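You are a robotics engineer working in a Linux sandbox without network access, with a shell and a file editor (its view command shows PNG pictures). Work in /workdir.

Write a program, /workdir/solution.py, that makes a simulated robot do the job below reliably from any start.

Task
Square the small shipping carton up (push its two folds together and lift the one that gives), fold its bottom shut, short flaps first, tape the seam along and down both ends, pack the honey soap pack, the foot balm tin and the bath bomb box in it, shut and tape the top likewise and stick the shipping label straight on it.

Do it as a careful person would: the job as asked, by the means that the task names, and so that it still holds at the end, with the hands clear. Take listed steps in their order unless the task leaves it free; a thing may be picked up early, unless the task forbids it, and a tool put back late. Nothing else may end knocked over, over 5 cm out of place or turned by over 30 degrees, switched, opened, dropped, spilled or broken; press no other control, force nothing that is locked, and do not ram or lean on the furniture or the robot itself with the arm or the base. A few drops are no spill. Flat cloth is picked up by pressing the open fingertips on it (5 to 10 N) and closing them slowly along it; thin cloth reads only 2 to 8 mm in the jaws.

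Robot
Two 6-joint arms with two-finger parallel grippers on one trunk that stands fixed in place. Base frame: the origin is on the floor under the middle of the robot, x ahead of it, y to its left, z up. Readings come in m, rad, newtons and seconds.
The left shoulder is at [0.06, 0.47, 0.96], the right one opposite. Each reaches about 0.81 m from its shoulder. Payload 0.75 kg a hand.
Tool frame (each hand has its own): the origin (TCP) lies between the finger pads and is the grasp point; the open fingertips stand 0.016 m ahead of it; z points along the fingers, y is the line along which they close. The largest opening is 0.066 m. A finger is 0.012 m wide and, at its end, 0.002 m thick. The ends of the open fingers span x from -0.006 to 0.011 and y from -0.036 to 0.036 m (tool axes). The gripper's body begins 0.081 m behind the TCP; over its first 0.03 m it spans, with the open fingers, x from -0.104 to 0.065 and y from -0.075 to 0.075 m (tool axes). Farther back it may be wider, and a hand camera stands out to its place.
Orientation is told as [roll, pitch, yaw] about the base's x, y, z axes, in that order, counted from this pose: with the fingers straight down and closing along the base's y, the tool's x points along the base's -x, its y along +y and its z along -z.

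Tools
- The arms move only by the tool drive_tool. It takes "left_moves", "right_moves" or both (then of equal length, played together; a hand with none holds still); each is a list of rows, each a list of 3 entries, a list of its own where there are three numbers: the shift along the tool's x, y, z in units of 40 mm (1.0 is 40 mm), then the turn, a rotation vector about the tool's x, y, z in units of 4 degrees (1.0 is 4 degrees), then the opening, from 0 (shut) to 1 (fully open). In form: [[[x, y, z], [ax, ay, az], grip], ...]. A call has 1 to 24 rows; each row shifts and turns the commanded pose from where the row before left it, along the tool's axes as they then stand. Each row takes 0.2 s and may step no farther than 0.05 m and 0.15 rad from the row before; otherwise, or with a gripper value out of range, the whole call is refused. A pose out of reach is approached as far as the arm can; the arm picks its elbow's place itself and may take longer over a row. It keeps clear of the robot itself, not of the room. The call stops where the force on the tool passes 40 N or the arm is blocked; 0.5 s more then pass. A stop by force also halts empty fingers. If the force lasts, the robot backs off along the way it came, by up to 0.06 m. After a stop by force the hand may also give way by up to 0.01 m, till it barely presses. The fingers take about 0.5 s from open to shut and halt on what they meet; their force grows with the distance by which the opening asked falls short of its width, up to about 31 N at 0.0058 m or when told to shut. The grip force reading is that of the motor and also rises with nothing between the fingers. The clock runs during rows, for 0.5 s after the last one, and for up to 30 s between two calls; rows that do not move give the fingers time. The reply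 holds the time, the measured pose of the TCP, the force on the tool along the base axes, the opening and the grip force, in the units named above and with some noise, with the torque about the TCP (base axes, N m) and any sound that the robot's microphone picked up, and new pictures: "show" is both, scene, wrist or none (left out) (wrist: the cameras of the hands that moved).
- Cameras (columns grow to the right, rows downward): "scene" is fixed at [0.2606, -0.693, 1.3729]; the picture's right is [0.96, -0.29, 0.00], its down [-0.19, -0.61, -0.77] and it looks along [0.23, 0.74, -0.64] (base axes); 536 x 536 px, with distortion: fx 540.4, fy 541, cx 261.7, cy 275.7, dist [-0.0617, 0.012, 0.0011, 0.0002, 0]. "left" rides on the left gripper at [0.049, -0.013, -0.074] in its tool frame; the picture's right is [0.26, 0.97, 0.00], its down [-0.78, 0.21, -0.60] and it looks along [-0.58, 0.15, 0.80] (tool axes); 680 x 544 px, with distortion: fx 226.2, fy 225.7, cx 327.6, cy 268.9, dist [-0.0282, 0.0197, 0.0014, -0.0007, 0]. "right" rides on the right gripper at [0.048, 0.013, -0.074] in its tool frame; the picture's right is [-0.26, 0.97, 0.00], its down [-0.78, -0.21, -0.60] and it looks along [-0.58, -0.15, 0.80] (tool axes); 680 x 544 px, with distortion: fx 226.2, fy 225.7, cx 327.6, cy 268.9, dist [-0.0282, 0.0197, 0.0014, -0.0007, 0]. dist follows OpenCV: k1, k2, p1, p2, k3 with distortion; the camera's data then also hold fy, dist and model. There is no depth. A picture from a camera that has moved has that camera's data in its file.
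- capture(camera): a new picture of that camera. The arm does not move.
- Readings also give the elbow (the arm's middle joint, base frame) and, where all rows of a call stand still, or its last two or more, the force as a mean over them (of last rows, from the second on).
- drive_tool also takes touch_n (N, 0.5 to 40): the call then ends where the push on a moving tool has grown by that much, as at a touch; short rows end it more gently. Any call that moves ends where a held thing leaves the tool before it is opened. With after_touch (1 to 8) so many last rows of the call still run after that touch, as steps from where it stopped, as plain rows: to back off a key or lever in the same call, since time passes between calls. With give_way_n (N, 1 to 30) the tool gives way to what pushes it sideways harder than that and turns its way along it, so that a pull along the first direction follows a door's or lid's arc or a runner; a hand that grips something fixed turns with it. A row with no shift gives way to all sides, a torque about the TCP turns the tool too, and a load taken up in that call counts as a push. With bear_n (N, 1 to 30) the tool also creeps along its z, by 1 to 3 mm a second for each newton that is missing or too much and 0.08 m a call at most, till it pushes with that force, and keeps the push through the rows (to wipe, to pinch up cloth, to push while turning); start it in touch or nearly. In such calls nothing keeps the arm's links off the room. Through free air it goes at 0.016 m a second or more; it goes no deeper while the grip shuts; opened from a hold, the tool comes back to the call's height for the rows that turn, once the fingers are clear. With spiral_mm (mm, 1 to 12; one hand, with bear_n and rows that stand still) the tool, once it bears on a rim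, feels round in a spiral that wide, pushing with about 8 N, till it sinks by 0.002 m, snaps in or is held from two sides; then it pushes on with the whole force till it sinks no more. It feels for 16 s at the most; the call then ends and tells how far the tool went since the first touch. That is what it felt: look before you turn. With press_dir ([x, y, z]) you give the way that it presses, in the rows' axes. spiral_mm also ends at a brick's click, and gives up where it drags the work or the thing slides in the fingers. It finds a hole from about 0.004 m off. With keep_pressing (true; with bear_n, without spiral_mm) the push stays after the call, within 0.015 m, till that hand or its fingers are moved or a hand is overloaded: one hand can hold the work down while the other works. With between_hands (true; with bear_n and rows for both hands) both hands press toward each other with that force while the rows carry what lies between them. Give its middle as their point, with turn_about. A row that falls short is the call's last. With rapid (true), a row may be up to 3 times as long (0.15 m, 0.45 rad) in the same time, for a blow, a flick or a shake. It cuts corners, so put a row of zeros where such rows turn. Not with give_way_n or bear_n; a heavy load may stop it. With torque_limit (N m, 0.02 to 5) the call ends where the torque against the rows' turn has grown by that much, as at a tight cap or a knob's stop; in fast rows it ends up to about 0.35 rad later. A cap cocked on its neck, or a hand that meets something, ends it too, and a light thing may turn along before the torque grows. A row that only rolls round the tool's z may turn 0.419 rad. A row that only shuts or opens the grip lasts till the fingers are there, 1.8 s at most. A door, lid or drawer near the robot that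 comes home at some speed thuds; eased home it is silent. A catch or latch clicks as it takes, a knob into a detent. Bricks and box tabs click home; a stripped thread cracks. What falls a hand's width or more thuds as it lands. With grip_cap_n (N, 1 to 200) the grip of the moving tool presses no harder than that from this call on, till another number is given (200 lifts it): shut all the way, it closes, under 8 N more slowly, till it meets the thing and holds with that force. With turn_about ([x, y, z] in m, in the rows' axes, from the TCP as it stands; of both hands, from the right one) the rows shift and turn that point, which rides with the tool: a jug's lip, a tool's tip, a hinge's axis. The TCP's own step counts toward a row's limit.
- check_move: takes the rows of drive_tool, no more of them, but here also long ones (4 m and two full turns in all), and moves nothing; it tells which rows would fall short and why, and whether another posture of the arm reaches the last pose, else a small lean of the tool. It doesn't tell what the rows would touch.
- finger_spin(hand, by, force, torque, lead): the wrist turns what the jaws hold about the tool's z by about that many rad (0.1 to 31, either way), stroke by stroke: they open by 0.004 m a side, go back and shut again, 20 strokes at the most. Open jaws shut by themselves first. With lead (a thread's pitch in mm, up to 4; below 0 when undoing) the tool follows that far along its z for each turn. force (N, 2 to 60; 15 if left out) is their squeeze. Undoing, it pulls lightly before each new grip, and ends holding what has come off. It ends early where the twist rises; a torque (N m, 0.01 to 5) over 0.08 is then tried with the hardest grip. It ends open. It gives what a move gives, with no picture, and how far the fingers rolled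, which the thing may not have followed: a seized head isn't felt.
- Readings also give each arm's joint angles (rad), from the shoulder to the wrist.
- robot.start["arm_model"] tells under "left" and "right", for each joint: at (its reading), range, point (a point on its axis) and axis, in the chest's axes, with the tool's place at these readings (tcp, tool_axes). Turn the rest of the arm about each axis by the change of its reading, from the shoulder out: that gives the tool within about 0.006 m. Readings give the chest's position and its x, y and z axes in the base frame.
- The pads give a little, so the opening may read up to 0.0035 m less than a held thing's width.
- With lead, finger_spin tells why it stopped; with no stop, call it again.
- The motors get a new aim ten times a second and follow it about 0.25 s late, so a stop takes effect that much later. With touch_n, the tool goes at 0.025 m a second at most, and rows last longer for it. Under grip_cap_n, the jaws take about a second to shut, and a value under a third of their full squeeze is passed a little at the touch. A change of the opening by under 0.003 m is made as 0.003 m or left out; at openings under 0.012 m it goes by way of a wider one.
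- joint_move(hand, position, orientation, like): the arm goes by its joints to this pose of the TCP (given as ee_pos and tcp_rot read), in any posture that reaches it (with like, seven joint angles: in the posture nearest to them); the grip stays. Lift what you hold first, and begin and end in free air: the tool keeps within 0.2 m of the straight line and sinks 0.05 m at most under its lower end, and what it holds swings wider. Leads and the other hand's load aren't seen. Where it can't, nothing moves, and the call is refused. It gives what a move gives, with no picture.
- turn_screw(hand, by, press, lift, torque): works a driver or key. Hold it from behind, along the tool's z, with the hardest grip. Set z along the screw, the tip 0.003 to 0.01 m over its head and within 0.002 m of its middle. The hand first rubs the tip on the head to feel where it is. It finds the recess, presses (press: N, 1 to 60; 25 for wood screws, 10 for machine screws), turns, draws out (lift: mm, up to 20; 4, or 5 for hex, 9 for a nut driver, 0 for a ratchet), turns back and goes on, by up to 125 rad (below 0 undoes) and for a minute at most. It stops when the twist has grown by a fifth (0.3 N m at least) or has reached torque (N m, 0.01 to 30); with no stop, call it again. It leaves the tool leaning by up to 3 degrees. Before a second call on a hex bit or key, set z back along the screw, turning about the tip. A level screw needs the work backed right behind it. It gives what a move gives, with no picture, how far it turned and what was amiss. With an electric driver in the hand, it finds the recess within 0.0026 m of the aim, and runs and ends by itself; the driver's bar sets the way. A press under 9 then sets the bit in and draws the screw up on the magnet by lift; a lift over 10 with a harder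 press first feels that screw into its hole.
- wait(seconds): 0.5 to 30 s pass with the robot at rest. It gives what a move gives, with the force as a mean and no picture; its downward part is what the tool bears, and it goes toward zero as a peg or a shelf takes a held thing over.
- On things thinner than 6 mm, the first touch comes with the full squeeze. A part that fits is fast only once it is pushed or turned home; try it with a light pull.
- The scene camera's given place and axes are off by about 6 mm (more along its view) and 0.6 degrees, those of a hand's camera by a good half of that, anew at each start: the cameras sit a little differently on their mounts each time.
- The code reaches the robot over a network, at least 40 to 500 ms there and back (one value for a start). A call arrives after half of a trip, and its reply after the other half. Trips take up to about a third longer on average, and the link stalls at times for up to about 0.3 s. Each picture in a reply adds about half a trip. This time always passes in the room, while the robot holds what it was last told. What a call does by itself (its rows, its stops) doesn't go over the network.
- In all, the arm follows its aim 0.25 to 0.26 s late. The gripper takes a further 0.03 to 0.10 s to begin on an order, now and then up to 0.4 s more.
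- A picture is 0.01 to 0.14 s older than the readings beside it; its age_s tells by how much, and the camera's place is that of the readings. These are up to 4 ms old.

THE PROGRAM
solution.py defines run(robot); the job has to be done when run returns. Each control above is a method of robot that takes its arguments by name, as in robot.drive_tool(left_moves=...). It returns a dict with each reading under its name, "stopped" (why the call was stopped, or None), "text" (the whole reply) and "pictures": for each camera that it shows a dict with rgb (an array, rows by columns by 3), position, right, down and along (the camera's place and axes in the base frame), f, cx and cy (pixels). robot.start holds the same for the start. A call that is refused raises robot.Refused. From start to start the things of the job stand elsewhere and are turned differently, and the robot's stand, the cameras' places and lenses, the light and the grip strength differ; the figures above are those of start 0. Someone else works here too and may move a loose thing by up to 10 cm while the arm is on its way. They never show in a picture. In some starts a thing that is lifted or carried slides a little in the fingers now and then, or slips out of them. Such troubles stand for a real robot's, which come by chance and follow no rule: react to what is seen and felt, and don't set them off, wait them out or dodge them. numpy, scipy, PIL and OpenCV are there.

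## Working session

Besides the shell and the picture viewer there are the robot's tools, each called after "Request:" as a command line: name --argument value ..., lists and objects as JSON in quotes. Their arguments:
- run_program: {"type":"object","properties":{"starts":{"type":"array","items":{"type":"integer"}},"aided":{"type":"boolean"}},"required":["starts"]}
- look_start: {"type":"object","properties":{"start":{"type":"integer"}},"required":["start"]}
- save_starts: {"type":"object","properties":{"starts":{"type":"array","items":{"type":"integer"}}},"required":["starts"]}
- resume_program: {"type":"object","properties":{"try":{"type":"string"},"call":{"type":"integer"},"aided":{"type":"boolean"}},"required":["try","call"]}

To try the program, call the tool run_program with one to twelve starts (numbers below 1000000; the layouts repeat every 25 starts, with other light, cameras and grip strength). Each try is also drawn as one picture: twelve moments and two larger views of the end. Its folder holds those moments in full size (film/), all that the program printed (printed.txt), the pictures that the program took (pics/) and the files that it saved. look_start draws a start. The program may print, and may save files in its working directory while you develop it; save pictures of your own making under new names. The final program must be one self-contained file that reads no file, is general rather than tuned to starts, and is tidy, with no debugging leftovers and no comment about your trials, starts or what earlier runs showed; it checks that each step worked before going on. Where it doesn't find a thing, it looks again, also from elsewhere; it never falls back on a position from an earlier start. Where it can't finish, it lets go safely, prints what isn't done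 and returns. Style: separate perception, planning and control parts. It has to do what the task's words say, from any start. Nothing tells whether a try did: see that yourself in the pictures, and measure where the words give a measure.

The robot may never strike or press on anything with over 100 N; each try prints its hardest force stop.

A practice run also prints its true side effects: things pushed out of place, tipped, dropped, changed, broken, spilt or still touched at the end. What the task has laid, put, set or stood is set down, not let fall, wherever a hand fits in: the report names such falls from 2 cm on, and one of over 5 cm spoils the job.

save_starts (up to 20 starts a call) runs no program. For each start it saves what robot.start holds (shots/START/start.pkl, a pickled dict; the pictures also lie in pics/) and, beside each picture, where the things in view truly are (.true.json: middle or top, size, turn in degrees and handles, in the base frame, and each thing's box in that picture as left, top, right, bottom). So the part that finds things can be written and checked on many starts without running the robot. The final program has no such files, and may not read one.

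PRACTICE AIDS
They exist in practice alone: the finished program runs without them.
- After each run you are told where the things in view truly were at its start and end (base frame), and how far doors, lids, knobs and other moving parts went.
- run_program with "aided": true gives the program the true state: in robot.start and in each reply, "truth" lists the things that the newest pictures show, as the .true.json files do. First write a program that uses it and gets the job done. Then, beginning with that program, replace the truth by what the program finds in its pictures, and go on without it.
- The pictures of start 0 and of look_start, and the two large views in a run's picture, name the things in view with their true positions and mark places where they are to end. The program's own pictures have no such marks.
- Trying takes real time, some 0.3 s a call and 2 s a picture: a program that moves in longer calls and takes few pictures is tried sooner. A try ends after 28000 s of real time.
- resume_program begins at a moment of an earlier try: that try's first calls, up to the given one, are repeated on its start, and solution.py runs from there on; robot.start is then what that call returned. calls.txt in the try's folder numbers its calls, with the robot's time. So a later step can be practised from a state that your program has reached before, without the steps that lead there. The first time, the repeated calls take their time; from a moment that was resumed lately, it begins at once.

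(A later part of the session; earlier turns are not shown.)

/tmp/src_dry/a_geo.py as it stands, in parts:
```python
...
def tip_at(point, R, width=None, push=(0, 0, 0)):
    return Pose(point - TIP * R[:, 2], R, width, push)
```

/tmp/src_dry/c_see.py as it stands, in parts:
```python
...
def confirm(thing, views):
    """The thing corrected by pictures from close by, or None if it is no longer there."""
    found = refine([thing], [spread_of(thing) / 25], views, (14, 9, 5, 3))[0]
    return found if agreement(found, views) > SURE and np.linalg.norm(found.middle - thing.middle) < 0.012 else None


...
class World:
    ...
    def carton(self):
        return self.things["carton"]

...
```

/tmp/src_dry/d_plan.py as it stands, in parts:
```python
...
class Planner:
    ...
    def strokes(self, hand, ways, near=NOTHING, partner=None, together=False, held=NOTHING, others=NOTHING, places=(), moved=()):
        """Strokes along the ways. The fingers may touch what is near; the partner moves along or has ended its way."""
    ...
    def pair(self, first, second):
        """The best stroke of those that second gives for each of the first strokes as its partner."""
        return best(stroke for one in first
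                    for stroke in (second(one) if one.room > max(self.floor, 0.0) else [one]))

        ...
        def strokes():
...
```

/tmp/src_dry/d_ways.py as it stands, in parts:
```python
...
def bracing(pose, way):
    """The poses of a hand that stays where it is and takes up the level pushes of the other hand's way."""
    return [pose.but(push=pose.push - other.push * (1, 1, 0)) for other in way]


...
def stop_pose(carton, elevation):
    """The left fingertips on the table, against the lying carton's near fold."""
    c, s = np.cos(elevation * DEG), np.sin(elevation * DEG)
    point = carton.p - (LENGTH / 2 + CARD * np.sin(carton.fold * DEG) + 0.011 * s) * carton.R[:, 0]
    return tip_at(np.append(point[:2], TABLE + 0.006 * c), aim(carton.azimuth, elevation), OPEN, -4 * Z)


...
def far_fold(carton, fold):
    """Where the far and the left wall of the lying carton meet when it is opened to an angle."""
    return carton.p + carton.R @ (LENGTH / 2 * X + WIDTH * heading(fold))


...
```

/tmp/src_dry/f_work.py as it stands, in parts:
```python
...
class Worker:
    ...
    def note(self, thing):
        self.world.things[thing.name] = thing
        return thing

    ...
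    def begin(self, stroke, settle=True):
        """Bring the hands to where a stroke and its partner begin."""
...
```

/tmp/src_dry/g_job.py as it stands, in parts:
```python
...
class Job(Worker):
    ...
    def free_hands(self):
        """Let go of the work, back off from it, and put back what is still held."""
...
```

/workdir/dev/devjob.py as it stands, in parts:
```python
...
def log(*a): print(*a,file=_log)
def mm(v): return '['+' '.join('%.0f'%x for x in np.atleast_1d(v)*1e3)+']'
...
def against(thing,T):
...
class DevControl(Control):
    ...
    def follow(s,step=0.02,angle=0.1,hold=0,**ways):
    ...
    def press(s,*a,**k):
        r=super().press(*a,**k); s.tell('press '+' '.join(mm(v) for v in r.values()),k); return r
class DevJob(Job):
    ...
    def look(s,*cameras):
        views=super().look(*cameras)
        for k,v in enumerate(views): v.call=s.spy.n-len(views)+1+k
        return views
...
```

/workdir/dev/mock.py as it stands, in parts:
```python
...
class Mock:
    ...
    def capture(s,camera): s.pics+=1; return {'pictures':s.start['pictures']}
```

```bash
cd /workdir && cat src/d_plan.py
```

```text
from d_ways import *

# ======================================================================
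# Planning: postures, ways through free air and choice among ways of working
# ======================================================================

AMPLE = 0.012
ENOUGH = 0.005
PARKING_LIFT, PACKING_LIFT = 0.1, 0.185
TILTS = (0, 20, -20, -38, 34, 50)
ASIDE, BETWEEN = np.array([0.5, 0.42]), np.array([0.38, 0.05])
DABS = ((0.03, 0), (0.0, 0), (-0.025, 0), (-0.048, 0), (0.048, 0))
ARRANGEMENTS = list(itertools.product((1, -1), repeat=2))
REST = np.array([5.0, -25.0, 110.0, 0.0, 85.0, -60.0]) * DEG
SURVEY = np.array([[45, 15, 85, 5, 60, 10], [70, -10, 100, -20, 70, 115], [65, 10, 110, -40, 80, -25],
                   [75, -20, 145, 85, -35, 90], [45, 15, 100, 160, -40, -5], [15, 0, 110, -155, -50, -20],
                   [35, 25, 70, -160, -90, 15], [-10, -5, 120, 0, 65, -90]]) * DEG


def leeway(qs):
    """How far a series of postures keeps from joint limits, jumps, a straight wrist and the own forearm, in m."""
    limits = 0.1 * np.minimum(qs - JOINT_MIN, JOINT_MAX - qs).min()
    smooth = 0.03 * (1.5 - np.abs(np.diff(qs, axis=0)).max(initial=0))
    straight = 0.1 * (np.abs(qs[:, 4]).min() - 0.06)
    cramped = 0.1 * (2.2 - np.abs(qs[:, 4]) - 0.45 * np.maximum(0, np.sign(qs[:, 4]) * -np.cos(qs[:, 5]))).min()
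    return min(limits, smooth, straight, cramped)


def sweep(linkage, first, last, width, held):
    """The blocks of an arm, and of what it holds, on the way from one posture to another."""
    found = []
    for q in np.linspace(first, last, 2 + int(np.abs(last - first).max() / (5 * DEG))):
        pose = linkage.forward(q)
        found += [arm_blocks(linkage, q, width), pose.p + held @ pose.R.T]
    return np.concatenate(found)


def halts(linkage, first, last):
    """Postures that cut a swing into pieces over which the hand keeps near a straight line."""
    places = np.array([linkage.forward(q).p for q in np.linspace(first, last, 9)])
    stray = np.linalg.norm(places - np.linspace(places[0], places[-1], 9), axis=1).max()
    if stray < 0.14 and places[:, 2].min() > places[[0, -1], 2].min() - 0.03:
        return [last]
    middle = (first + last) / 2
    return halts(linkage, first, middle) + halts(linkage, middle, last)


def ways_out(linkage, q):
    """Postures above and behind a posture, by way of which it may be left or reached."""
    pose = linkage.forward(q)
    poses = [pose.but(0.06 * Z), pose.but(0.14 * Z), pose.back(0.06), pose.back(0.06).but(0.1 * Z)]
    found = [other for other in (linkage.nearest(p, q) for p in poses) if other is not None and np.abs(other - q).max() < 1.5]
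    return [q] + found + [q - np.array([0, 0.35, 0, 0, 0, 0]), np.concatenate([[q[0] / 2, -0.3, 1.45], q[3:]])]


def route(linkage, start, goal, width, obstacles, held=NOTHING):
    """Postures by which the arm swings clear of the obstacles from one posture to another."""
    outs, ins = ways_out(linkage, start), ways_out(linkage, goal)
    paths = [[start, a, b, goal] for a in outs for b in ins]
    paths += [[start, a, middle, b, goal] for a in outs for b in ins for middle in (outs[-1], ins[-1])]
    paths.sort(key=lambda path: sum(0.3 + np.abs((b - a) * (2, 2, 2, 1, 1, 0.5)).max()
                                    for a, b in zip(path, path[1:]) if a is not b))
    known = {}

    def room(a, b):
        if (id(a), id(b)) not in known:
            known[id(a), id(b)] = clearance(sweep(linkage, a, b, width, held), obstacles)
        return known[id(a), id(b)]

    tightest = min(room(start, start), room(goal, goal))
    for wanted in (0.025, 0.012, 0.004):
        for path in paths:
            if all(room(a, b) >= min(wanted, room(a, a) - 0.002, room(b, b) - 0.002) and room(b, b) >= min(wanted, tightest)
                   for a, b in zip(path, path[1:])):
                return [q for a, b in zip(path, path[1:]) if a is not b for q in halts(linkage, a, b)]
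    raise Failed("no free way for the arm")


def spot_of(carton):
    return np.append(carton.middle[:2], carton.azimuth)


def apart(spot, other):
    return np.linalg.norm((spot - other) * (1, 1, 0.002))


class Stroke:
    """A way that a hand can follow: its postures, the blocks of the arm at each, and the least room it leaves.

    The partner is the other hand's stroke, and the places are those of the thing that is moved.
    """

    def __init__(self, room, hand=None, way=None, postures=None, blocks=None, partner=None, places=()):
        self.room, self.hand, self.way = room, hand, way
        self.postures, self.blocks, self.partner, self.places = postures, blocks, partner, places

    @property
    def hands(self):
        return {self.hand} | (set() if self.partner is None else self.partner.hands)

    @property
    def swept(self):
        return np.concatenate([self.blocks.reshape(-1, 8, 3), NOTHING if self.partner is None else self.partner.swept]
                              + [place.blocks() for place in self.places])


def best(strokes, wanted=AMPLE):
    """The first stroke with the room that is wanted, or else the one with the most."""
    top = Stroke(-1.0)
    for stroke in strokes:
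        top = max(top, stroke, key=lambda one: one.room)
        if top.room >= wanted:
            break
    return top


class Planner:
    """Chooses among ways, and chooses where the carton is to stand for them."""

    def __init__(self, world):
        self.world = world
        self.linkage = {hand: world.rig.linkage(hand) for hand in HANDS}
        self.fixed = np.concatenate([TRUNK, world.leaflet.blocks()])
        self.gun = gun_in_hand()
        self.floor = -1.0

    def obstacles(self, moved):
        """The fixed things, and the loose ones but for the carton and those that are named as moved."""
        return np.concatenate([self.fixed] + [thing.bulk() for name, thing in self.world.things.items()
                                              if name not in ("carton", LABEL.name, *moved)])

    def strokes(self, hand, ways, near=NOTHING, partner=None, together=False, held=NOTHING, others=NOTHING, places=(), moved=()):
        """Strokes along the ways. The fingers may touch what is near; the partner moves along or has ended its way."""
        linkage, near, around = self.linkage[hand], np.concatenate([near, TABLE_TOP]), self.obstacles(moved)
        others = np.concatenate([around, others])
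        for way in ways:
            slack = min([AMPLE if partner is None else partner.room] + [linkage.slack(pose) for pose in way])
            if slack <= max(self.floor, 0.0):
                yield Stroke(slack - AMPLE)
                continue
            for qs in np.unwrap([linkage.postures(pose) for pose in way], axis=0).swapaxes(0, 1):
                room = min(slack, leeway(qs))
                if room <= max(self.floor, 0.0):
                    yield Stroke(room - AMPLE)
                    continue
                bodies = np.array([body_blocks(linkage, q) for q in qs])
                blocks = np.concatenate([bodies, [np.concatenate([finger_blocks(p), p.p + held @ p.R.T]) for p in way]], 1)
                room = min(room, clearance(blocks.reshape(-1, 8, 3), others, AMPLE),
                           clearance(bodies.reshape(-1, 8, 3), near, AMPLE) + 0.008)
                if places and room > self.floor:
                    allowance = max(0.002, 0.008 - clearance(places[0].blocks(), around, AMPLE))
                    room = min(room, clearance(np.concatenate([place.blocks() for place in places]), around, AMPLE) + allowance)
                if partner is not None and room > self.floor:
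                    pairs = zip(blocks, partner.blocks) if together else [(blocks.reshape(-1, 8, 3), partner.blocks[-1])]
                    room = min([room] + [clearance(a, b, 0.025) - 0.005 for a, b in pairs])
                yield Stroke(room, hand, way, qs, blocks, partner, places)

    def pair(self, first, second):
        """The best stroke of those that second gives for each of the first strokes as its partner."""
        return best(stroke for one in first
                    for stroke in (second(one) if one.room > max(self.floor, 0.0) else [one]))

    def both(self, left_ways, right_ways, places):
        """The right hand's stroke, with the left hand's as its partner that moves along."""
        right_ways = list(right_ways)
        return self.pair(self.strokes("left", left_ways, places=places),
                         lambda left: self.strokes("right", right_ways, NOTHING, left, True, places=places))

    def watch(self, hand, point, obstacles):
        return best(self.strokes(hand, watch_ways(hand, point), others=obstacles + 0.03 * Z))

    def putting(self, hand, grip, lift, obstacles=NOTHING, moved=GOODS_NAMES):
        return best(self.strokes(hand, [[grip.but(lift * Z), grip]], others=obstacles, moved=moved))

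    def transfer(self, good, goals, lift, obstacles, moved):
        """The stroke that takes one of the goods to the first goal, given with its grip, that a hand can bring it to."""
        picks = {}

        def strokes():
            for (goal, grip), hand in ((pair, hand) for pair in itertools.islice(goals, 700) for hand in HANDS):
                if self.putting(hand, grip, lift, obstacles, moved).room <= 0:
                    continue
                for k, twin in sorted(enumerate(twins(good)), key=lambda one: -one[1].R[:, 0] @ goal.R[:, 0]):
                    pick = grip.carried(goal, twin)
                    key = hand, k, round(pick.R[2, 0], 2)
                    if key not in picks:
                        picks[key] = self.putting(hand, pick.but(width=OPEN), lift, obstacles, moved).room
                    if picks[key] > 0:
                        places = carry(twin, goal, lift)
                        yield from self.strokes(hand, [transfer_way(pick, places)], others=obstacles, places=places, moved=moved)

        return best(strokes(), ENOUGH)

    def arranging(self, carton, arrangement):
        """The room that the left hand has to bring the goods into the carton in an arrangement."""
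        return min(max(self.putting("left", grip, PACKING_LIFT).room for _, grip in slots(carton, good, arrangement))
                   for good in GOODS)

    def arrangement(self, carton):
        return max(ARRANGEMENTS, key=lambda one: self.arranging(carton, one))

    def packing(self, carton):
        yield Stroke(self.arranging(carton, self.arrangement(carton)))

    def packing_in(self, good, carton, arrangement, moved=()):
        return self.transfer(good, slots(carton, good, arrangement), PACKING_LIFT, carton.blocks(), [good.name, *moved])

    def free_places(self, good, near):
        """Places for one of the goods on the free table, the nearest to a point first."""
        spots = map(np.array, itertools.product(np.arange(0.22, 0.63, 0.025), np.arange(-0.15, 0.55, 0.025)))
        taken = np.concatenate([self.obstacles([good.name]), self.world.carton.blocks()])
        for spot, yaw in itertools.product(sorted(spots, key=lambda one: np.linalg.norm(one - near)), (0, 45, 90, 135)):
            if yaw < max(good.symmetry, 1):
                goal = good.centred(spot, about_z((azimuth_of(SHOULDER["left"][:2] - spot) + yaw) * DEG)).resting(TABLE + 0.002)
                if self.world.margin(goal.blocks()) > 0.02 and clearance(goal.blocks(), taken) > 0.03:
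                    yield goal

    def putting_down(self, good, goals):
        grips = ((twin, grip_on(twin, tilt)) for goal in goals for tilt in TILTS for twin in twins(goal))
        return self.transfer(good, grips, PARKING_LIFT, self.world.carton.blocks(), [good.name])

    def parking(self, good, carton, moved):
        """The stroke that takes one of the goods to where it is out of the way and can be packed from later.

        If no hand reaches both places, the stroke takes it to where the left hand can go on with it.
        """
        arrangement = self.arrangement(carton)
        aside = (goal for goal in self.free_places(good, ASIDE) if self.packing_in(goal, carton, arrangement, moved).room > ENOUGH)
        between = (goal for goal in self.free_places(good, BETWEEN) if np.linalg.norm(goal.p - good.p) > 0.05
                   and self.putting("left", grip_on(goal, 20).but(width=OPEN), PARKING_LIFT, moved=[good.name]).room > ENOUGH)
        direct = self.putting_down(good, itertools.islice(aside, 12))
        return direct if direct.room > 0 else self.putting_down(good, between)

    def drag(self, carton, goal):
        """The stroke that turns the flat carton toward a goal by one of its corners, or else shifts it there."""
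        yaw = np.clip(goal.azimuth - carton.azimuth, -30, 30)
        corners = [np.array([x, 0, z]) for x in (0.165, -0.165) for z in (0.105, -0.105, 0.0)] if abs(yaw) > 2.5 else []
        turns = sorted(((trailing_places(carton, pin, share * yaw), pin) for pin in corners for share in (1, 0.5)),
                       key=lambda one: apart(spot_of(one[0][-1]) * (1, 1, 3), spot_of(goal) * (1, 1, 3)))
        shifts = [(carry(carton, carton.centred(carton.middle + share * (goal.middle - carton.middle)), 0.0), along * X)
                  for share in (1, 0.5) for along in (0.0, 0.05, -0.05)]
        return best((stroke for places, pin in turns + shifts for hand in HANDS[::-1]
                     if min(self.world.margin(np.array([place.middle + place.R @ pin, place.middle])) for place in places) > 0.015
                     for stroke in self.strokes(hand, drag_ways(places, pin), places=places)), ENOUGH)

    def opening(self, carton):
        """The right hand's stroke that first opens the flat carton, with the left hand's stop as its partner."""
        return self.pair(self.strokes("left", [stop_way(carton)]),
                         lambda stop: self.strokes("right", [opening_way(carton)], partner=stop))

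    def bending(self, carton):
        """The right hand's stroke that opens the carton wide, with the left hand's stop as its partner."""
        stop = best(self.strokes("left", [stop_way(carton) + stop_leaving_way(carton)]))
        stroke = best(self.strokes("right", [sum(bending_ways(carton), [])]))
        stroke.partner, stroke.room = stop, min(stroke.room, stop.room)
        return stroke

    def lugging(self, carton, *goals, lift=0.0, flip=np.zeros(3)):
        """The stroke of a hand that takes the carton by a flap to the first of the goals that it can."""
        blocks, pinches = carton.blocks(), []
        for hand, side in (("left", NEAR), ("right", FAR), ("left", LEFT), ("right", RIGHT)):
            for way in pinch_ways(carton, side, (0.0, 0.025, -0.025), (0, 20, -20, 35, -35, 48, -48)):
                if (carton.flap(side) < 20 and best(self.strokes(hand, [way])).room > max(self.floor, 0.0)
                        and clearance(way[1].p + HAND_BODY @ way[1].R.T, blocks, 0.01) > 0.003):
                    pinches.append((hand, way))
        return best((stroke for goal in goals if pinches for places in [carry(carton, goal, lift, flip)] for hand, way in pinches
                     for stroke in self.strokes(hand, [lugging_way(way, places)], places=places)), 0.008)

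    def caging(self, carton, goal):
        """Both hands slide the shut carton to a goal."""
        places = carry(carton, goal, 0.0)
        return self.both(*(corner_ways(places, hand, (45, 30, 60), 0.005, 7) for hand in HANDS), places)

    def moving(self, carton, goal):
        """The stroke that brings the carton to a goal, or else the first of two that do."""
        mover = self.drag if carton.flat else self.caging if carton.shut else self.lugging
        direct = mover(carton, goal)
        if direct.room > ENOUGH / 2:
            return direct
        ends = spot_of(carton), spot_of(goal)
        shifts = itertools.product(np.arange(-0.12, 0.07, 0.03), np.arange(-0.12, 0.13, 0.04), range(-60, 61, 20))
        vias = (carton.placed(spot, spot[2]) for spot in sorted((np.mean(ends, 0) + shift for shift in shifts),
                                                                key=lambda one: sum(apart(one, end) ** 2 for end in ends)))
        for via in itertools.islice((via for via in vias if self.footing(via) > 0), 60):
            first = mover(carton, via)
            if first.room > ENOUGH / 2 and mover(via, goal).room > ENOUGH / 2:
                return first
        return direct

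    def shaping(self, shapes, left, right):
        """Both hands pinch opposite flaps and take the carton through these shapes."""
        return self.both(shaping_ways(shapes, left), shaping_ways(shapes, right), shapes)

    def truing(self, carton):
        return self.shaping([carton, carton.bent(0, 90 + 2 * np.sign(90 - carton.fold)).centred(carton.middle)], NEAR, FAR)

    def splaying(self, carton):
        start = carton.flap([LEFT, RIGHT])
        return self.shaping([carton.folded([LEFT, RIGHT], start + f * (-75 - start)) for f in steps(0, 1, 0.2)], LEFT, RIGHT)

    def turning(self, carton):
        """Both hands squeeze the carton and turn it over."""
        return best(self.both(*(corner_ways(places, hand, (20,), TURNING_AXIS, 12) for hand in HANDS), places)
                    for places in (turning_places(carton, sense) for sense in (1, -1)))

    def standing_up(self, carton, station):
        """The stroke that stands the lying carton up, at its station or else somewhere near."""
        nearby = (station.placed(carton.middle + (x, y, 0), carton.azimuth + yaw)
                  for yaw, x, y in itertools.product((30, 60, 0, -30), (0, -0.05), (0.05, 0, -0.05)))
        goals = [goal for goal in (station, *nearby) if self.footing(goal) > 0]
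        return self.lugging(carton, *goals, lift=0.025, flip=-np.pi / 2 * X)

    def squaring(self, carton, station):
        yield self.opening(carton)
        yield self.bending(carton.bent(0, 20))
        slid = carton.at(carton.p - 0.03 * carton.R[:, 0])
        yield Stroke(clearance(slid.bent(0, 135).blocks(), self.obstacles(())))
        yield self.standing_up(slid.bent(0, 90), station)
        yield self.standing_up(carton.bent(0, 90), station)

    def short_flap(self, carton, side):
        """One hand pinches another flap, then the other hand hooks the short flap."""
        hand, brace = HANDS if side == NEAR else HANDS[::-1]
        hook = best(self.strokes(hand, [hook_way(carton, side)]))
        if hook.room <= max(self.floor, 0.0):
            return hook
        pinches = pinch_ways(carton, FAR, (0.04, 0.025)) if side == NEAR else pinch_ways(carton, LEFT, (0.06, 0.03, 0.0))
        return self.pair(self.strokes(brace, pinches, carton.blocks()),
                         lambda pinch: self.strokes(hand, [hook.way], partner=pinch))

    def long_flaps(self, carton):
        """One hand folds its flap and stays on it while the other folds its own. A pinch braces a first flap that is fresh."""
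        near = carton.folded([RIGHT, LEFT], 90).blocks()
        first, second = sorted((("right", RIGHT), ("left", LEFT)), key=lambda one: carton.flap(one[1]) < BENT)

        def at(place):
            def forks(hand, side, partner=None):
                return self.strokes(hand, fork_ways(carton, side, place), near, partner)

            pinches = self.strokes("left", pinch_ways(carton, LEFT, (-place,)), near)
            leading = best(forks(*first)) if carton.flap(first[1]) > BENT else self.pair(pinches, lambda one: forks(*first, one))
            return self.pair([leading], lambda one: forks(*second, one))

        return best(map(at, (0.0, -0.03)))

    def hold(self, carton):
        return best(self.strokes("left", hold_ways(carton), carton.folded(range(4), 90).blocks()))

    def taping(self, carton):
        """The gun's stroke from the far to the near end, as the gun was last seen to hang."""
        way = [pose for coming, rolling in tape_ways(carton, self.gun) for pose in coming + rolling]
        return best(self.strokes("right", [way], carton.blocks(), held=self.gun.bulk(), moved=[GUN.name]))

    def steady(self, carton, taping):
        """The left hand's stroke that holds the carton while the gun goes over its second half."""
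        return best(self.strokes("left", steady_ways(carton), carton.blocks(), others=taping.blocks[10:].reshape(-1, 8, 3)))

    def fetching(self, gun):
        return best(self.strokes("right", gun_ways(gun), moved=[GUN.name]))

    def peeling(self, label, carton):
        """The left hand's stroke that takes the label off the feeder, in a grip with which it can be laid, too."""
        def with_laying(stroke):
            if stroke.room > max(self.floor, 0.0):
                laying = self.laying(carton, label_in_hand(label, stroke.way[2]))
                stroke.room = min(stroke.room, laying.room, self.dabbing(carton, DABS[:1], laying).room if laying.way else 0.0)
            return stroke

        feeder = self.world.things[FEEDER.name].blocks()
        return best(map(with_laying, self.strokes("left", peeling_ways(label), feeder, others=carton.blocks(), moved=[FEEDER.name])), 0.008)

    def laying(self, carton, label):
        return best(self.strokes("left", [laying_way(carton, label)], carton.blocks()))

    def dabbing(self, carton, places, laying=None):
        """The right hand's stroke that presses the label on; the left hand may still hold it."""
        holder = NOTHING if laying is None else laying.blocks[-4:].reshape(-1, 8, 3)
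        return best(self.strokes("right", dabbing_ways(carton, places), carton.blocks(), others=holder))

    def labelling(self, carton):
        yield self.dabbing(carton, DABS)
        yield self.peeling(self.world.things[LABEL.name], carton)

    def short_flaps(self, carton):
        square = carton.bent(0, 90).centred(carton.middle)
        if carton.flap(FAR) < LEVEL:
            yield self.short_flap(square.folded(NEAR, 90), FAR)
        if carton.flap(NEAR) < LEVEL:
            yield self.short_flap(square, NEAR)
            yield self.truing(carton)

    def sealing(self, carton):
        shut = carton.folded(range(4), 90)
        taping = self.taping(shut)
        yield taping
        yield self.hold(shut)
        yield self.steady(shut, taping) if taping.way else taping
        if min(carton.flap([RIGHT, LEFT])) < BENT:
            yield self.long_flaps(carton.folded([FAR, NEAR], 90))

    def footing(self, carton):
        """The room that a standing carton has to the table's edges and to the fixed things."""
        blocks, overhang = carton.blocks(), 0.02 if carton.angles[5] < BENT else 0.045
        return min((self.world.margin(blocks[:4]) + overhang) / 2, clearance(blocks, self.obstacles(()), AMPLE))

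    def room_for(self, carton, work, floor=-1.0):
        """The least room in a piece of work; the count stops as soon as it is down to the floor."""
        self.floor, room = floor, self.footing(carton)
        strokes = work(carton)
        while room > floor and (stroke := next(strokes, None)):
            room = min(room, stroke.room)
        self.floor = -1.0
        return room

    def station(self, carton, work, azimuths):
        """The carton turned and shifted to a place nearby where the work has room, and that room."""
        def room_at(spot, floor):
            return self.room_for(carton.placed(spot, spot[2]), work, floor)

        top = here = spot_of(carton)
        room = self.room_for(carton, work)
        spots = list(map(np.array, itertools.product(np.arange(0.28, 0.58, 0.03), np.arange(-0.32, 0.2, 0.03), azimuths)))
        for size in (None, 0.015, 0.015, 0.008, 0.008):
            if size:
                spots = [top + np.array(step) * (size, size, 400 * size) for step in itertools.product((-1, 0, 1), repeat=3)]
            for spot in sorted(spots, key=lambda one: apart(one, here)):
                if room < 0.008 and (found := room_at(spot, floor := max(room, -0.03) + 0.0005)) > floor:
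                    top, room = spot, found
        floor = min(room, 0.008) - 0.002
        for step in np.diag([0.01, 0.01, 3.0]):
            up, down = (len(list(itertools.takewhile(lambda k: room_at(top + k * way, floor) > floor, (1, 2, 3))))
                        for way in (step, -step))
            top = top + step * (up - down) / 2
        return carton.placed(top, top[2]), room
```

```bash
cd /workdir && cat src/b_things.py && cat dev/devjob.py
```

```text
from a_geo import *

# ======================================================================
# The things of the job, as groups of blocks
# ======================================================================

TABLE = 0.74
CARD = 0.0035
LENGTH, WIDTH, FLAP = 0.22, 0.15, 0.076
RIGHT, LEFT, FAR, NEAR = range(4)
LEVEL, AJAR, BENT, SPLAYED = 81, 52, 35, -38
HINGE_HEIGHT = np.array([0.0505, 0.0505, 0.047, 0.047])
CORNER_SIGNS = np.array(list(itertools.product((-1.0, 1.0), repeat=3)))
BLOCK_EDGES = np.array([(a, a + bit) for a in range(8) for bit in (1, 2, 4) if not a & bit])


def block(centre, *halves):
    """The eight corners of a block with these half edges."""
    return centre + CORNER_SIGNS @ np.array(halves)


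def box(x, y, z):
    """A block between these limits, given in mm."""
    low, high = np.array([x, y, z]).T / 1000
    return block((low + high) / 2, *np.diag(high - low) / 2)


def drum(x, y, radius, z):
    """An upright cylinder made of blocks, given in mm."""
    side = radius * np.tan(np.pi / 16)
    return [box((-radius, radius), (-side, side), z) @ about_z(k * np.pi / 8) + np.array([x, y, 0]) / 1000
            for k in range(8)]


class Thing:
    """A rigid thing with its place p and axes R."""

    def __init__(self, name, colours, shape, symmetry=360):
        self.name, self.colours, self.shape, self.symmetry = name, colours, np.array(shape), symmetry
        self.p, self.R = np.zeros(3), np.eye(3)
        self.step_axes = np.eye(3)

    def blocks(self):
        return self.p + self.shape @ self.R.T

    def bulk(self):
        """The space that the thing takes, which may be more than its coloured parts."""
        return self.p + GUN_BULK @ self.R.T if self.name == GUN.name else self.blocks()

    def at(self, p, R=None):
        twin = copy.copy(self)
        twin.p, twin.R = np.array(p, float), self.R if R is None else R
        return twin

    def moved(self, step):
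        return self.at(self.p + self.step_axes @ step[:3], turn(self.step_axes @ step[3:6]) @ self.R)

    def resting(self, level=TABLE):
        return self.at(self.p + (level - self.bulk()[..., 2].min()) * Z)

    def lies(self):
        """The ways in which the thing may lie after a fall: as it did, or else, a box of goods, on its side."""
        if self.name not in GOODS_NAMES or not self.symmetry:
            return [self]
        return [self, Thing(self.name, self.colours, self.shape[..., (0, 2, 1)], 180).at(self.p, self.R).resting()]

    def carried(self, start, end):
        """The thing after the hand that holds it has gone from one pose to another."""
        pose = Pose(self.p, self.R).carried(start, end)
        return self.at(pose.p, pose.R)

    @property
    def middle(self):
        return self.p

    @property
    def top(self):
        return self.blocks()[..., 2].max()

    def centred(self, place, R=None):
        """The thing with its middle above a place of the table."""
        twin = self.at(self.p, R)
        return twin.at(twin.p + np.append(place[:2] - twin.middle[:2], 0))


class Carton(Thing):
    """Four walls and eight flaps. Its x runs along the seam, its z toward the flaps that are worked on.

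    The angles, in degrees, are the fold between the right and the near wall (90: square), the upper
    flaps and the lower flaps (0: in line with their wall, 90: shut).
    """

    def __init__(self):
        super().__init__("carton", ("card", "tape"), [], 180)
        self.angles = np.array([2.0] + [0.0] * 8)

    def bent(self, index, value):
        twin = copy.copy(self)
        twin.angles = self.angles.copy()
        twin.angles[index] = value
        return twin

    def folded(self, side, angle):
        return self.bent(1 + np.asarray(side), angle)

    def flap(self, side):
        return self.angles[1 + np.asarray(side)]

    def moved(self, step):
        return super().moved(step).bent(slice(None), self.angles + step[6:] / DEG)

    @property
    def fold(self):
        return self.angles[0]

    @property
    def flat(self):
        return self.fold < 10

    @property
    def shut(self):
        return self.angles[1:5].min() > BENT

    @property
    def across(self):
        return self.R @ heading(self.fold)

    @property
    def middle(self):
        return self.p + WIDTH / 2 * self.across

    def wall(self, side):
        """The middle of a wall's inner face, the wall's direction and its outward normal."""
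        seam, across = self.R[:, 0], self.across
        place, along = ((-WIDTH * across, seam), (WIDTH * across, -seam),
                        (LENGTH * seam, across), (-LENGTH * seam, -across))[side]
        return self.middle + place / 2, along, cross(along, self.R[:, 2])

    def hinge(self, side):
        """The middle of an upper flap's hinge, the hinge's direction and the wall's outward normal."""
        place, along, out = self.wall(side)
        return place + out * CARD / 2 + HINGE_HEIGHT[side] * self.R[:, 2], along, out

    def flap_axes(self, side, angle):
        """The direction from an upper flap's hinge to its edge, and the normal of its outer face."""
        out, up, a = self.wall(side)[2], self.R[:, 2], angle * DEG
        return np.cos(a) * up - np.sin(a) * out, np.sin(a) * up + np.cos(a) * out

    def blocks(self):
        found = np.empty((3, 4, 8, 3))
        for side in range(4):
            place, along, out = self.wall(side)
            place, half = place + out * CARD / 2, (LENGTH if side < FAR else WIDTH) / 2
            found[0, side] = block(place, along * half, self.R[:, 2] * HINGE_HEIGHT[side], out * CARD / 2)
            for row, up in ((1, self.R[:, 2]), (2, -self.R[:, 2])):
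                a = self.angles[4 * row - 3 + side] * DEG
                way = np.cos(a) * up - np.sin(a) * out
                found[row, side] = block(place + HINGE_HEIGHT[side] * up + way * FLAP / 2, along * (half - CARD),
                                         way * FLAP / 2, cross(along, way) * CARD / 2)
        return found.reshape(12, 8, 3)

    def inside(self):
        return block(self.middle, LENGTH / 2 * self.R[:, 0], WIDTH / 2 * self.across, HINGE_HEIGHT[FAR] * self.R[:, 2])

    def lying(self, place, azimuth):
        """The carton on its right wall, with the seam along an azimuth."""
        seam = heading(azimuth)
        return self.centred(place, np.stack([seam, Z, cross(seam, Z)], 1)).resting()

    def standing(self, place, azimuth):
        return self.centred(place, about_z(azimuth * DEG)).resting()

    def upended(self):
        """The square carton that lies on its worked flaps, told with the other flaps as the upper ones."""
        other = Carton().bent(slice(None), np.concatenate([[90], self.angles[5:], self.angles[1:5]]))
        return other.standing(self.middle, wrap(self.azimuth + 50, 180) - 50)

    def placed(self, place, azimuth):
        return self.centred(place, about_z((azimuth - self.azimuth) * DEG) @ self.R)

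    @property
    def azimuth(self):
        return azimuth_of(self.R[:, 0])


def seam_point(carton, along=0.0, across=0.0, up=0.0):
    """A point counted from the middle of the shut flaps' outer face."""
    return carton.middle + carton.R @ np.array([along, across, HINGE_HEIGHT[RIGHT] + CARD / 2 + up])


SOAP = Thing("honey soap pack", ("yellow",), [box((-39, 39), (-24, 24), (-14, 13))], 180)
BOMB = Thing("bath bomb box", ("purple",), [box((-26, 26), (-26, 26), (-21, 21))], 90)
TIN = Thing("foot balm tin", ("green", "white"), drum(0, 0, 26.5, (-15.5, 15.5)), 0)
GOODS = (SOAP, TIN, BOMB)
GOODS_NAMES = [good.name for good in GOODS]

# The label's x runs from its free end into the feeder.
LABEL = Thing("label", ("white",), [box((-57, 57), (-38, 38), (-0.1, 0.1))], 180)
LABEL_LEVEL = TABLE + 0.075
FEEDER = Thing("feeder", (), [box((-33, 85), (-60, 60), (-75, 0)), box((-57, 57), (-38, 38), (-1, 1))])

# The tape gun's origin is in its roller; x runs from the handle to the nose, y toward the tape roll.
HANDLE = box((-295, -168), (22, 42), (-14, 14))
STRIP = block(np.array([-0.036, 0.0385, 0.0]), 0.056 * heading(120), 0.0005 * heading(30), 0.024 * Z)
ROLL = Thing("tape gun", ("tape",), drum(0, 0, 52.5, (-24, 24)), 0)
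ROLL_IN_GUN = np.array([-0.107, 0.059, 0.0])
GUN = Thing("tape gun", ("blue", "tape"), [HANDLE, *(ROLL.shape + ROLL_IN_GUN)])
GUN_FROM_AHEAD = Thing(GUN.name, GUN.colours, [*GUN.shape, STRIP, *drum(0, 0, 12, (-24, 24))])
GUN_BULK = np.array([HANDLE, box((-55, 12), (-12, 30), (-29, 29)), box((-175, -55), (-5, 112), (-29, 26))])

LEAFLET = Thing("leaflet", ("white", "card", "tape"),
                [block(np.array([0, 0, 0.1325]), 0.21 * Y, np.array([0.07, 0, 0.1325]), np.array([0.001, 0, -0.0005]))], 0)

# The robot: a hand's body in tool axes, and the trunk with the arms' pedestals.
HAND_BODY = np.array([box((-22, 22), (-75, 75), (-90, -65)), box((40, 65), (-25, 25), (-88, -60)),
                      box((-108, -60), (-22, 22), (-125, -78)), box((-60, 40), (-20, 20), (-120, -80)),
                      box((-35, 35), (-35, 35), (-230, -90))])
TRUNK = np.array([box((-200, 172), (-600, 600), (790, 835)), box((-60, 150), (380, 560), (835, 1000)),
                  box((-60, 150), (-560, -380), (835, 1000))])
TABLE_TOP = np.array([box((0, 2000), (-2000, 2000), (0, 1000 * TABLE))])
FINGER = np.array([box((-28, 28), (0, 22), (-65, -30)), box((-19, 19), (0, 13), (-30, -5)),
                   box((-9, 11), (0, 6), (-5, 16))])
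NOTHING = np.zeros((0, 8, 3))


def finger_blocks(pose, tips=True):
    finger = (FINGER if tips else FINGER[:2]) + pose.width / 2 * Y
    return pose.p + np.concatenate([finger, finger * (1, -1, 1)]) @ pose.R.T


def body_blocks(linkage, q):
    """The hand's body and the forearm."""
    points, lines, p, R = linkage.chain(q)
    forearm = block((points[2] + points[3]) / 2, (points[3] - points[2]) * 0.55, 0.035 * lines[1],
                    0.035 * cross(lines[1], lines[3]))
    return np.concatenate([p + HAND_BODY @ R.T, forearm[None]])


def arm_blocks(linkage, q, width):
    return np.concatenate([body_blocks(linkage, q), finger_blocks(linkage.forward(q).but(width=width))])


def clearance(these, those, enough=0.05):
    """The least gap between two groups of blocks, below zero where they overlap."""
    rough = np.maximum(these.min(1)[:, None] - those.max(1), those.min(1) - these.max(1)[:, None]).max(2)
    i, j = np.nonzero(rough < enough)
    if not len(i):
        return enough
    a, b = these[i], those[j]
    edges = np.concatenate([a[:, (4, 2, 1)] - a[:, :1], b[:, (4, 2, 1)] - b[:, :1]], 1)
    normals = np.cross(*(edges[:, k] for k in np.triu_indices(6, 1)))
    apart = np.abs(normals @ (a.mean(1) - b.mean(1))[..., None])[..., 0] - np.abs(normals @ edges.swapaxes(1, 2)).sum(2) / 2
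    apart = (apart - 1e-12) / (np.linalg.norm(normals, axis=2) + 1e-12)
    return min(enough, np.maximum(apart.max(1), rough[i, j]).min())
"""the real Job with logging against the truth, checkpoints and a stop"""
import sys,os,glob,pickle,time,traceback,warnings; warnings.filterwarnings('ignore')
sys.path.insert(0,'/workdir/dev')
from tr import truth
import f_work,g_job,c_see,e_ctl
from g_job import *
_log=open('log.txt','a',buffering=1)
def log(*a): print(*a,file=_log)
def mm(v): return '['+' '.join('%.0f'%x for x in np.atleast_1d(v)*1e3)+']'
def ints(v): return '['+' '.join('%.0f'%x for x in np.atleast_1d(v))+']'
LIMIT=2400
TRACE=set()
class Spy:
    where=None
    def __init__(s,robot): s.robot=robot; s.start=robot.start; s.Refused=robot.Refused; s.n=0; s.time=robot.start['time']; s.truth={}; s.last=robot.start
    def __getattr__(s,name):
        def call(**k):
            r=getattr(s.robot,name)(**k); s.n+=1
            if 'time' in r: s.time=r['time']; s.last=r
            if s.time-s.start['time']>LIMIT: raise RuntimeError('dev time limit')
            if name=='capture': s.truth.update(truth(r.get('truth')))
            else: s.truth={}
            if r.get('heard'): log('      heard',r['heard'],'#%d'%s.n,s.where(r) if s.where else '')
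            if r.get('stopped'): log('      STOP',r['stopped'][:90],'#%d'%s.n,*(f"{h}{mm(r[h+'_ee_pos'])} F{ints(r[h+'_ft_force'])}" for h in HANDS))
            return r
        return call
NAMES={'tape gun':'blue tape gun','label':'shipping label'}
def against(thing,T):
    if thing is None: return 'None'
    if thing.name!='carton':
        t=T.get(NAMES.get(thing.name,thing.name)); p=thing.p+(thing.R@[-.1415,.0505,0] if thing.name==GUN.name else 0)
        o=f'{thing.name[:9]} {mm(p)} {azimuth_of(thing.R[:,0]):.0f}'
        return o+(f" err{mm(p-t['centre'])} yaw {t['yaw']} tilt {t['tilt']}" if t else '')
    o=f'carton {mm(thing.middle)} az{thing.azimuth:.1f} {ints(thing.angles[:5])}'
    C=thing.blocks().mean(1); W=[np.array(t['centre']) for k,t in T.items() if k=='C' or k.endswith(' wall')]
    if W:
        E=np.array([C[np.linalg.norm(C[:4]-w,axis=1).argmin()]-w for w in W]); o+=f' err{mm(E.mean(0))}~{np.linalg.norm(E-E.mean(0),axis=1).max()*1e3:.0f}'
        A={}
        for k,t in T.items():
            if k.endswith(' flap'):
                H=[thing.wall(i)[0]+s*HINGE_HEIGHT[i]*thing.R[:,2] for s in (1,-1) for i in range(4)]
                A[int(np.linalg.norm(np.array(H)-t['pivot'],axis=1).argmin())]=t['now']
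        g=lambda r:' '.join('%.0f'%A[i] if i in A else '?' for i in r)
        o+=f" true fold {T.get('C left wall',{}).get('now','?')} [{g(range(4))}] [{g(range(4,8))}] yaw {T.get('C',{}).get('yaw','?')} tilt {T.get('C',{}).get('tilt','?')}"
    return o
class DevControl(Control):
    verbose=False
    def tell(s,tag,hands):
        o=f'    {tag} #{s.robot.n}'
        for h in hands:
            a=s.arm[h]; o+=f' {h[0].upper()}{mm(a.now.p)} lag{mm(a.lag)} a{np.linalg.norm(turn_vector(a.now.R.T@a.pose.R))/DEG:.1f} w{a.width*1e3:.1f} F{ints(a.force)}'
        log(o)
    def follow(s,step=0.02,angle=0.1,hold=0,**ways):
        f=sys._getframe(1)
        while f.f_code.co_name in ('follow','grip','pinch') : f=f.f_back
        name=f.f_code.co_name; e_ctl.ROWS_PER_CALL=2 if name+'/2' in TRACE else 24
        if name in TRACE and all(isinstance(w,list) for w in ways.values()):
            for k,poses in enumerate(zip(*ways.values())):
                super().follow(step,angle,0,**dict(zip(ways,poses))); s.tell(f'  {name}.{k}',ways); s.job.peek()
            return
        super().follow(step,angle,hold,**ways)
        if name=='steer':
            if name in TRACE: s.tell('  steer '+' '.join(ints(s.arm[h].pose.push) for h in ways),ways); s.job.peek()
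        elif name not in ('begin','settle','press'): s.tell(f'{name}:{f.f_lineno}',ways)
    def press(s,*a,**k):
        r=super().press(*a,**k); s.tell('press '+' '.join(mm(v) for v in r.values()),k); return r
class DevJob(Job):
    def __init__(s,robot):
        f_work.Control=DevControl; super().__init__(Spy(robot)); s.spy=s.control.robot
        s.control.job=s
        def where(r):
            if 'right' not in s.held: return ''
            g=s.held['right'].carried(ORIGIN,s.arm['right'].linkage.forward(np.delete(r['right_joint angles'],2)))
            return 'roller'+mm((g.p-seam_point(s.carton))@s.carton.R)
        s.spy.where=where
        def wrap_(mod,name):
            real=getattr(c_see,name)
            def call(*a):
                t0=time.process_time(); r=real(*a); views=a[-1]
                shown=r.carried(ORIGIN,a[1]) if name=='gun_in_view' else r
                log(f'  {name} #{s.spy.n} t{s.spy.time:.0f}',against(shown,s.spy.truth),'' if r is None else f'agree {agreement(shown,views):.2f}',f'{time.process_time()-t0:.0f}s')
                if r is None: log('     expected',against(a[0][0] if name=='locate' else a[0],s.spy.truth))
                with open('looks.pkl','ab') as f: pickle.dump((name,s.spy.n,a[:-1],[(v.camera,v.q,v.call,v.table_hue,v.known) for v in views],s.world.rig.errors,dict(s.spy.truth),r),f)
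                return r
            setattr(mod,name,call)
        wrap_(f_work,'locate'); wrap_(f_work,'confirm'); wrap_(g_job,'confirm'); wrap_(g_job,'gun_in_view')
        def tell(name):
            real=getattr(c_see,name)
            def call(*a): r=real(*a); log(f'  {name} {r:.2f}'); return r
            setattr(g_job,name,call)
        tell('short_flap_angle'); tell('untaped'); tell('shows_inside')
    def peek(s,camera='scene'):
        s.spy.capture(camera=camera); log('        ',against(s.carton,s.spy.truth).split(' err')[-1],*[against(t.carried(ORIGIN,s.arm[h].now),s.spy.truth) for h,t in s.held.items()])
    def set_roller(s,leg):
        r=super().set_roller(leg); log('    roller in hand',mm(s.held['right'].p)); s.peek(); return r
    def look(s,*cameras):
        views=super().look(*cameras)
        for k,v in enumerate(views): v.call=s.spy.n-len(views)+1+k
        return views
    def survey(s):
        super().survey(); T=truth(s.spy.start.get('truth'))
        for t in s.world.things.values(): log('  ',against(t,T))
        log('   edge %.2f leaflet'%-s.world.margin(np.array([0.0,-0.1,0])),mm(s.world.leaflet.p),'offsets',(s.world.rig.errors[[*range(6),*range(18,24)]]/DEG).round(1),'seal',mm(s.folding_station.middle[:2]),round(s.folding_station.azimuth),'pack',mm(s.packing_station.middle[:2]),round(s.packing_station.azimuth))
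    def ready(s,name,planning):
        k=super().ready(name,planning); log(f'  ready for {sys._getframe(1).f_code.co_name} #{s.spy.n} {k.hand} room {k.room*1e3:.0f}',(f'to {mm(k.places[-1].middle)} {azimuth_of(k.places[-1].R[:,0]):.0f}' if k.places else '')); s.save(s.k); return k
    def find(s,*g):
        r=super().find(*g); s.save(s.k); return r
    def save(s,k):
        state={n:v for n,v in vars(s).items() if n not in ('control','spy','views')}
        with open('state.pkl','ab') as f: pickle.dump((s.spy.n,s.spy.time,s.spy.last['right_ee_pos'],s.spy.last['left_ee_pos'],k,state),f)
    def restore(s):
        st=s.spy.start
        for name in sorted(glob.glob('/workdir/runs/*/state.pkl'),reverse=True):
            hit=None
            with open(name,'rb') as f:
                while True:
                    try: n,t,r,l,k,state=pickle.load(f)
                    except Exception: break
                    if -0.06<st['time']-t<8 and np.allclose(r,st['right_ee_pos'],atol=1e-3) and np.allclose(l,st['left_ee_pos'],atol=1e-3): hit=n,k,state
            if hit:
                n,k,state=hit; vars(s).update(state); s.control.arm=s.arm; s.spy.n=n; gun=getattr(s.plan,'gun',None); s.plan=Planner(s.world); s.plan.gun=gun or s.plan.gun
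                if 'gun_stroke' in state: s.world.things['feeder']=s.world.feeder; k+=(k>6)+(k>11)+(k>12); s.gun_home=s.world.things[GUN.name] if s.held else None; s.way_back['right']=s.gun_stroke and s.plan.fetching(s.world.things[GUN.name])
                log('restored',name,n,k); return k
        raise RuntimeError('no checkpoint')
def go(robot,stop=None,tries=2,job=DevJob,limit=2400,trace=()):
    global LIMIT; LIMIT=limit; TRACE.update(trace)
    j=job(robot); first=j.restore() if robot.start['time']>0 else 0; words=''
    try:
        for k,(words,step) in list(enumerate(j.steps()))[first:]:
            j.k=k
            if k: j.save(k)
            if k==stop: break
            log(f'== {k} {words} #{j.spy.n} t{j.spy.time:.0f} cpu{time.process_time():.0f}')
            for attempt in range(tries):
                try:
                    if attempt: j.recover()
                    step(); break
                except (Failed,robot.Refused) as e:
                    log('!! FAILED',e,' < '.join(f'{x.name}:{x.lineno}' for x in traceback.extract_tb(e.__traceback__)[:0:-1]),f'#{j.spy.n}')
            else: print('gave up at',words); break
        log(f'== end #{j.spy.n} t{j.spy.time:.0f} cpu{time.process_time():.0f}')
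    except Exception: log(traceback.format_exc()); print('crash at',words)
```

```bash
cd /workdir && cat > dev/x1.py <<'EOF'
from devjob import *
import d_ways,d_plan
class J(DevJob):
    def square_up(s):
        for el,lel,lift in ((50,70,5),(58,70,5),(66,70,5),(58,70,2),(58,62,5),(50,78,5)):
          try:
            def way_of(carton):
                seam,R=carton.R[:,0],aim(carton.azimuth+180,el)
                def pose(fold,force): return tip_at(far_fold(carton,fold)+0.0035*seam-0.005*Z,R,OPEN,-force*seam)
                o=pose(2,0).but(0.012*seam); return [o.but(0.035*Z),o,o.but(0.001*Z),pose(2,2).but(0.001*Z),pose(2,8).but(0.001*Z),pose(lift,8)]
            def stop_of(carton):
                o=stop_pose(carton,lel).but(-0.005*carton.R[:,0],push=(0,0,0)); return [o.but(0.035*Z),o]
            s.note(confirm(s.carton,s.look('scene','right')) or s.carton); c=s.carton; seam=c.R[:,0]
            k=s.plan.pair(s.plan.strokes('left',[stop_of(c)]),lambda stop:s.plan.strokes('right',[way_of(c)],partner=stop))
            log('##',el,lel,lift,'room',k.room)
            if k.room<=-0.005 or k.way is None: continue
            s.begin(k); s.follow(k,1,step=0.01); found=s.control.press(left=-8*Z,right=-8*Z)
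            way=[p.but(found['right']) for p in k.way[2:]]; stop=stop_pose(c,lel).but(found['left'])
            s.control.follow(step=0.008,hold=1,right=way[0])
            s.control.follow(step=0.008,right=way[1:],left=bracing(stop,way[1:]))
            for F in (11,14,17,20,23):
                w=[way[-1].but(push=-F*seam)]; s.control.follow(step=0.004,hold=1,right=w,left=bracing(stop,w))
                s.spy.capture(camera='scene'); T=s.spy.truth; r,l=(s.arm[h].now.tip for h in ('right','left'))
                t=against(c,T).split(' err')[-1].split(' [')[0]; log('  F',F,'R tip',mm((r-c.p)@c.R),'L tip',mm((l-c.p)@c.R),'read %.0f %.0f'%(s.arm['right'].force@seam,s.arm['left'].force@seam),t,against(c,T).split('] yaw')[-1])
                if float(t.split()[-1].replace('?','0'))>7 or (r-l)@seam<0.362: break
            s.control.follow(step=0.006,right=[way[1],k.way[1].but(0.004*Z)],left=[stop.but(push=(0,0,0)),k.partner.way[1]]); s.follow(k,0)
          except Failed as e:
            log('!!',e); s.free_hands()
        raise RuntimeError('done')
EOF
grep -c "ready for square_up" runs/072_start*/log.txt; grep -h -A12 "ready for square_up" runs/072_start12/log.txt | cut -c1-220 | head -40
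```

```text
runs/072_start0/log.txt:0
runs/072_start1/log.txt:0
runs/072_start12/log.txt:0
runs/072_start13/log.txt:0
runs/072_start18/log.txt:0
runs/072_start2/log.txt:0
runs/072_start20/log.txt:0
runs/072_start4/log.txt:0
runs/072_start5/log.txt:0
runs/072_start7/log.txt:0
runs/072_start8/log.txt:0
runs/072_start9/log.txt:0
```

Request:
resume_program --try "072_start5" --call 280 --aided true

```text
start 5: the program ran to its end; ended at 688 s after 154 calls; force stops 0; side effects: none; picture: runs/075_start5/film.png
truly, at the start (base frame, m): small shipping carton middle [0.416, -0.253, 0.742], turned -110.0 degrees; honey soap pack middle [0.484, -0.078, 0.754], turned -1.0 degrees; small shipping carton inside top [0.374, -0.238, 0.818], turned -110.0 degrees; foot balm tin middle [0.418, 0.122, 0.756], turned -98.0 degrees; bath bomb box middle [0.357, -0.032, 0.761], turned 17.0 degrees; shipping label middle [0.572, 0.047, 0.815], turned -107.0 degrees; small shipping carton back top flap middle [0.449, -0.424, 0.751], turned to 0.0 degrees (shut 90.0, open 0.0); small shipping carton back wall middle [0.365, -0.394, 0.751], turned to 178.0 degrees (shut 90.0, open 0.0); small shipping carton front top flap middle [0.5, -0.283, 0.742], turned to 0.0 degrees (shut 90.0, open 0.0); small shipping carton left top flap middle [0.508, -0.249, 0.748], turned to 0.0 degrees (shut 90.0, open 0.0); small shipping carton left wall middle [0.428, -0.22, 0.748], turned to 2.0 degrees (shut 90.0, open 0.0); small shipping carton back bottom flap middle [0.281, -0.364, 0.751], turned to 0.0 degrees (shut 90.0, open 0.0); small shipping carton left bottom flap middle [0.348, -0.191, 0.748], turned to 0.0 degrees (shut 90.0, open 0.0); label feeder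 middle [0.597, 0.04, 0.777], turned -107.0 degrees; small shipping carton front bottom flap middle [0.332, -0.223, 0.742], turned to 0.0 degrees (shut 90.0, open 0.0); leaflet middle [0.758, -0.426, 0.873], turned -97.0 degrees
truly, at the end (base frame, m): small shipping carton middle [0.339, -0.186, 0.742], turned -104.0 degrees; honey soap pack middle [0.389, 0.325, 0.754], turned 157.0 degrees; small shipping carton inside top [0.295, -0.176, 0.818], turned -104.0 degrees; foot balm tin middle [0.492, 0.349, 0.756], turned -86.0 degrees; bath bomb box middle [0.593, 0.347, 0.761], turned -13.0 degrees; shipping label middle [0.572, 0.047, 0.815], turned -107.0 degrees; small shipping carton left wall middle [0.347, -0.152, 0.748], turned to 2.0 degrees (shut 90.0, open 0.0); small shipping carton right wall middle [0.294, -0.366, 0.744], turned to 2.0 degrees (shut 90.0, open 0.0); small shipping carton right top flap middle [0.377, -0.386, 0.744], turned to 0.1 degrees (shut 90.0, open 0.0); small shipping carton left top flap middle [0.429, -0.173, 0.748], turned to 0.2 degrees (shut 90.0, open 0.0); small shipping carton left bottom flap middle [0.264, -0.132, 0.748], turned to 0.0 degrees (shut 90.0, open 0.0); small shipping carton back wall middle [0.303, -0.332, 0.751], turned to 178.0 degrees (shut 90.0, open 0.0); small shipping carton right bottom flap middle [0.212, -0.346, 0.744], turned to 0.0 degrees (shut 90.0, open 0.0); small shipping carton back top flap middle [0.389, -0.353, 0.751], turned to 0.0 degrees (shut 90.0, open 0.0); small shipping carton front top flap middle [0.425, -0.208, 0.742], turned to 0.1 degrees (shut 90.0, open 0.0); small shipping carton back bottom flap middle [0.216, -0.311, 0.751], turned to 0.0 degrees (shut 90.0, open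 0.0)
truly, parts that move: small shipping carton back top flap turns from 90 (shut) to 0 (open) degrees: 0 at the start, 0 to 0 on the way, 0 at the end; small shipping carton back wall turns from 90 (shut) to 0 (open) degrees: 178 at the start, 175.7 to 178 on the way, 178 at the end; small shipping carton front top flap turns from 90 (shut) to 0 (open) degrees: 0 at the start, 0 to 0.1 on the way, 0.1 at the end; small shipping carton left top flap turns from 90 (shut) to 0 (open) degrees: 0 at the start, 0 to 0.3 on the way, 0.2 at the end; small shipping carton left wall turns from 90 (shut) to 0 (open) degrees: 2 at the start, 2 to 4.3 on the way, 2 at the end; small shipping carton back bottom flap turns from 90 (shut) to 0 (open) degrees: 0 at the start, 0 to 0 on the way, 0 at the end; small shipping carton left bottom flap turns from 90 (shut) to 0 (open) degrees: 0 at the start, 0 to 0 on the way, 0 at the end; small shipping carton front bottom flap turns from 90 (shut) to 0 (open) degrees: 0 at the start, 0 to 0.1 on the way, 0.1 at the end
crash at square the carton up
```

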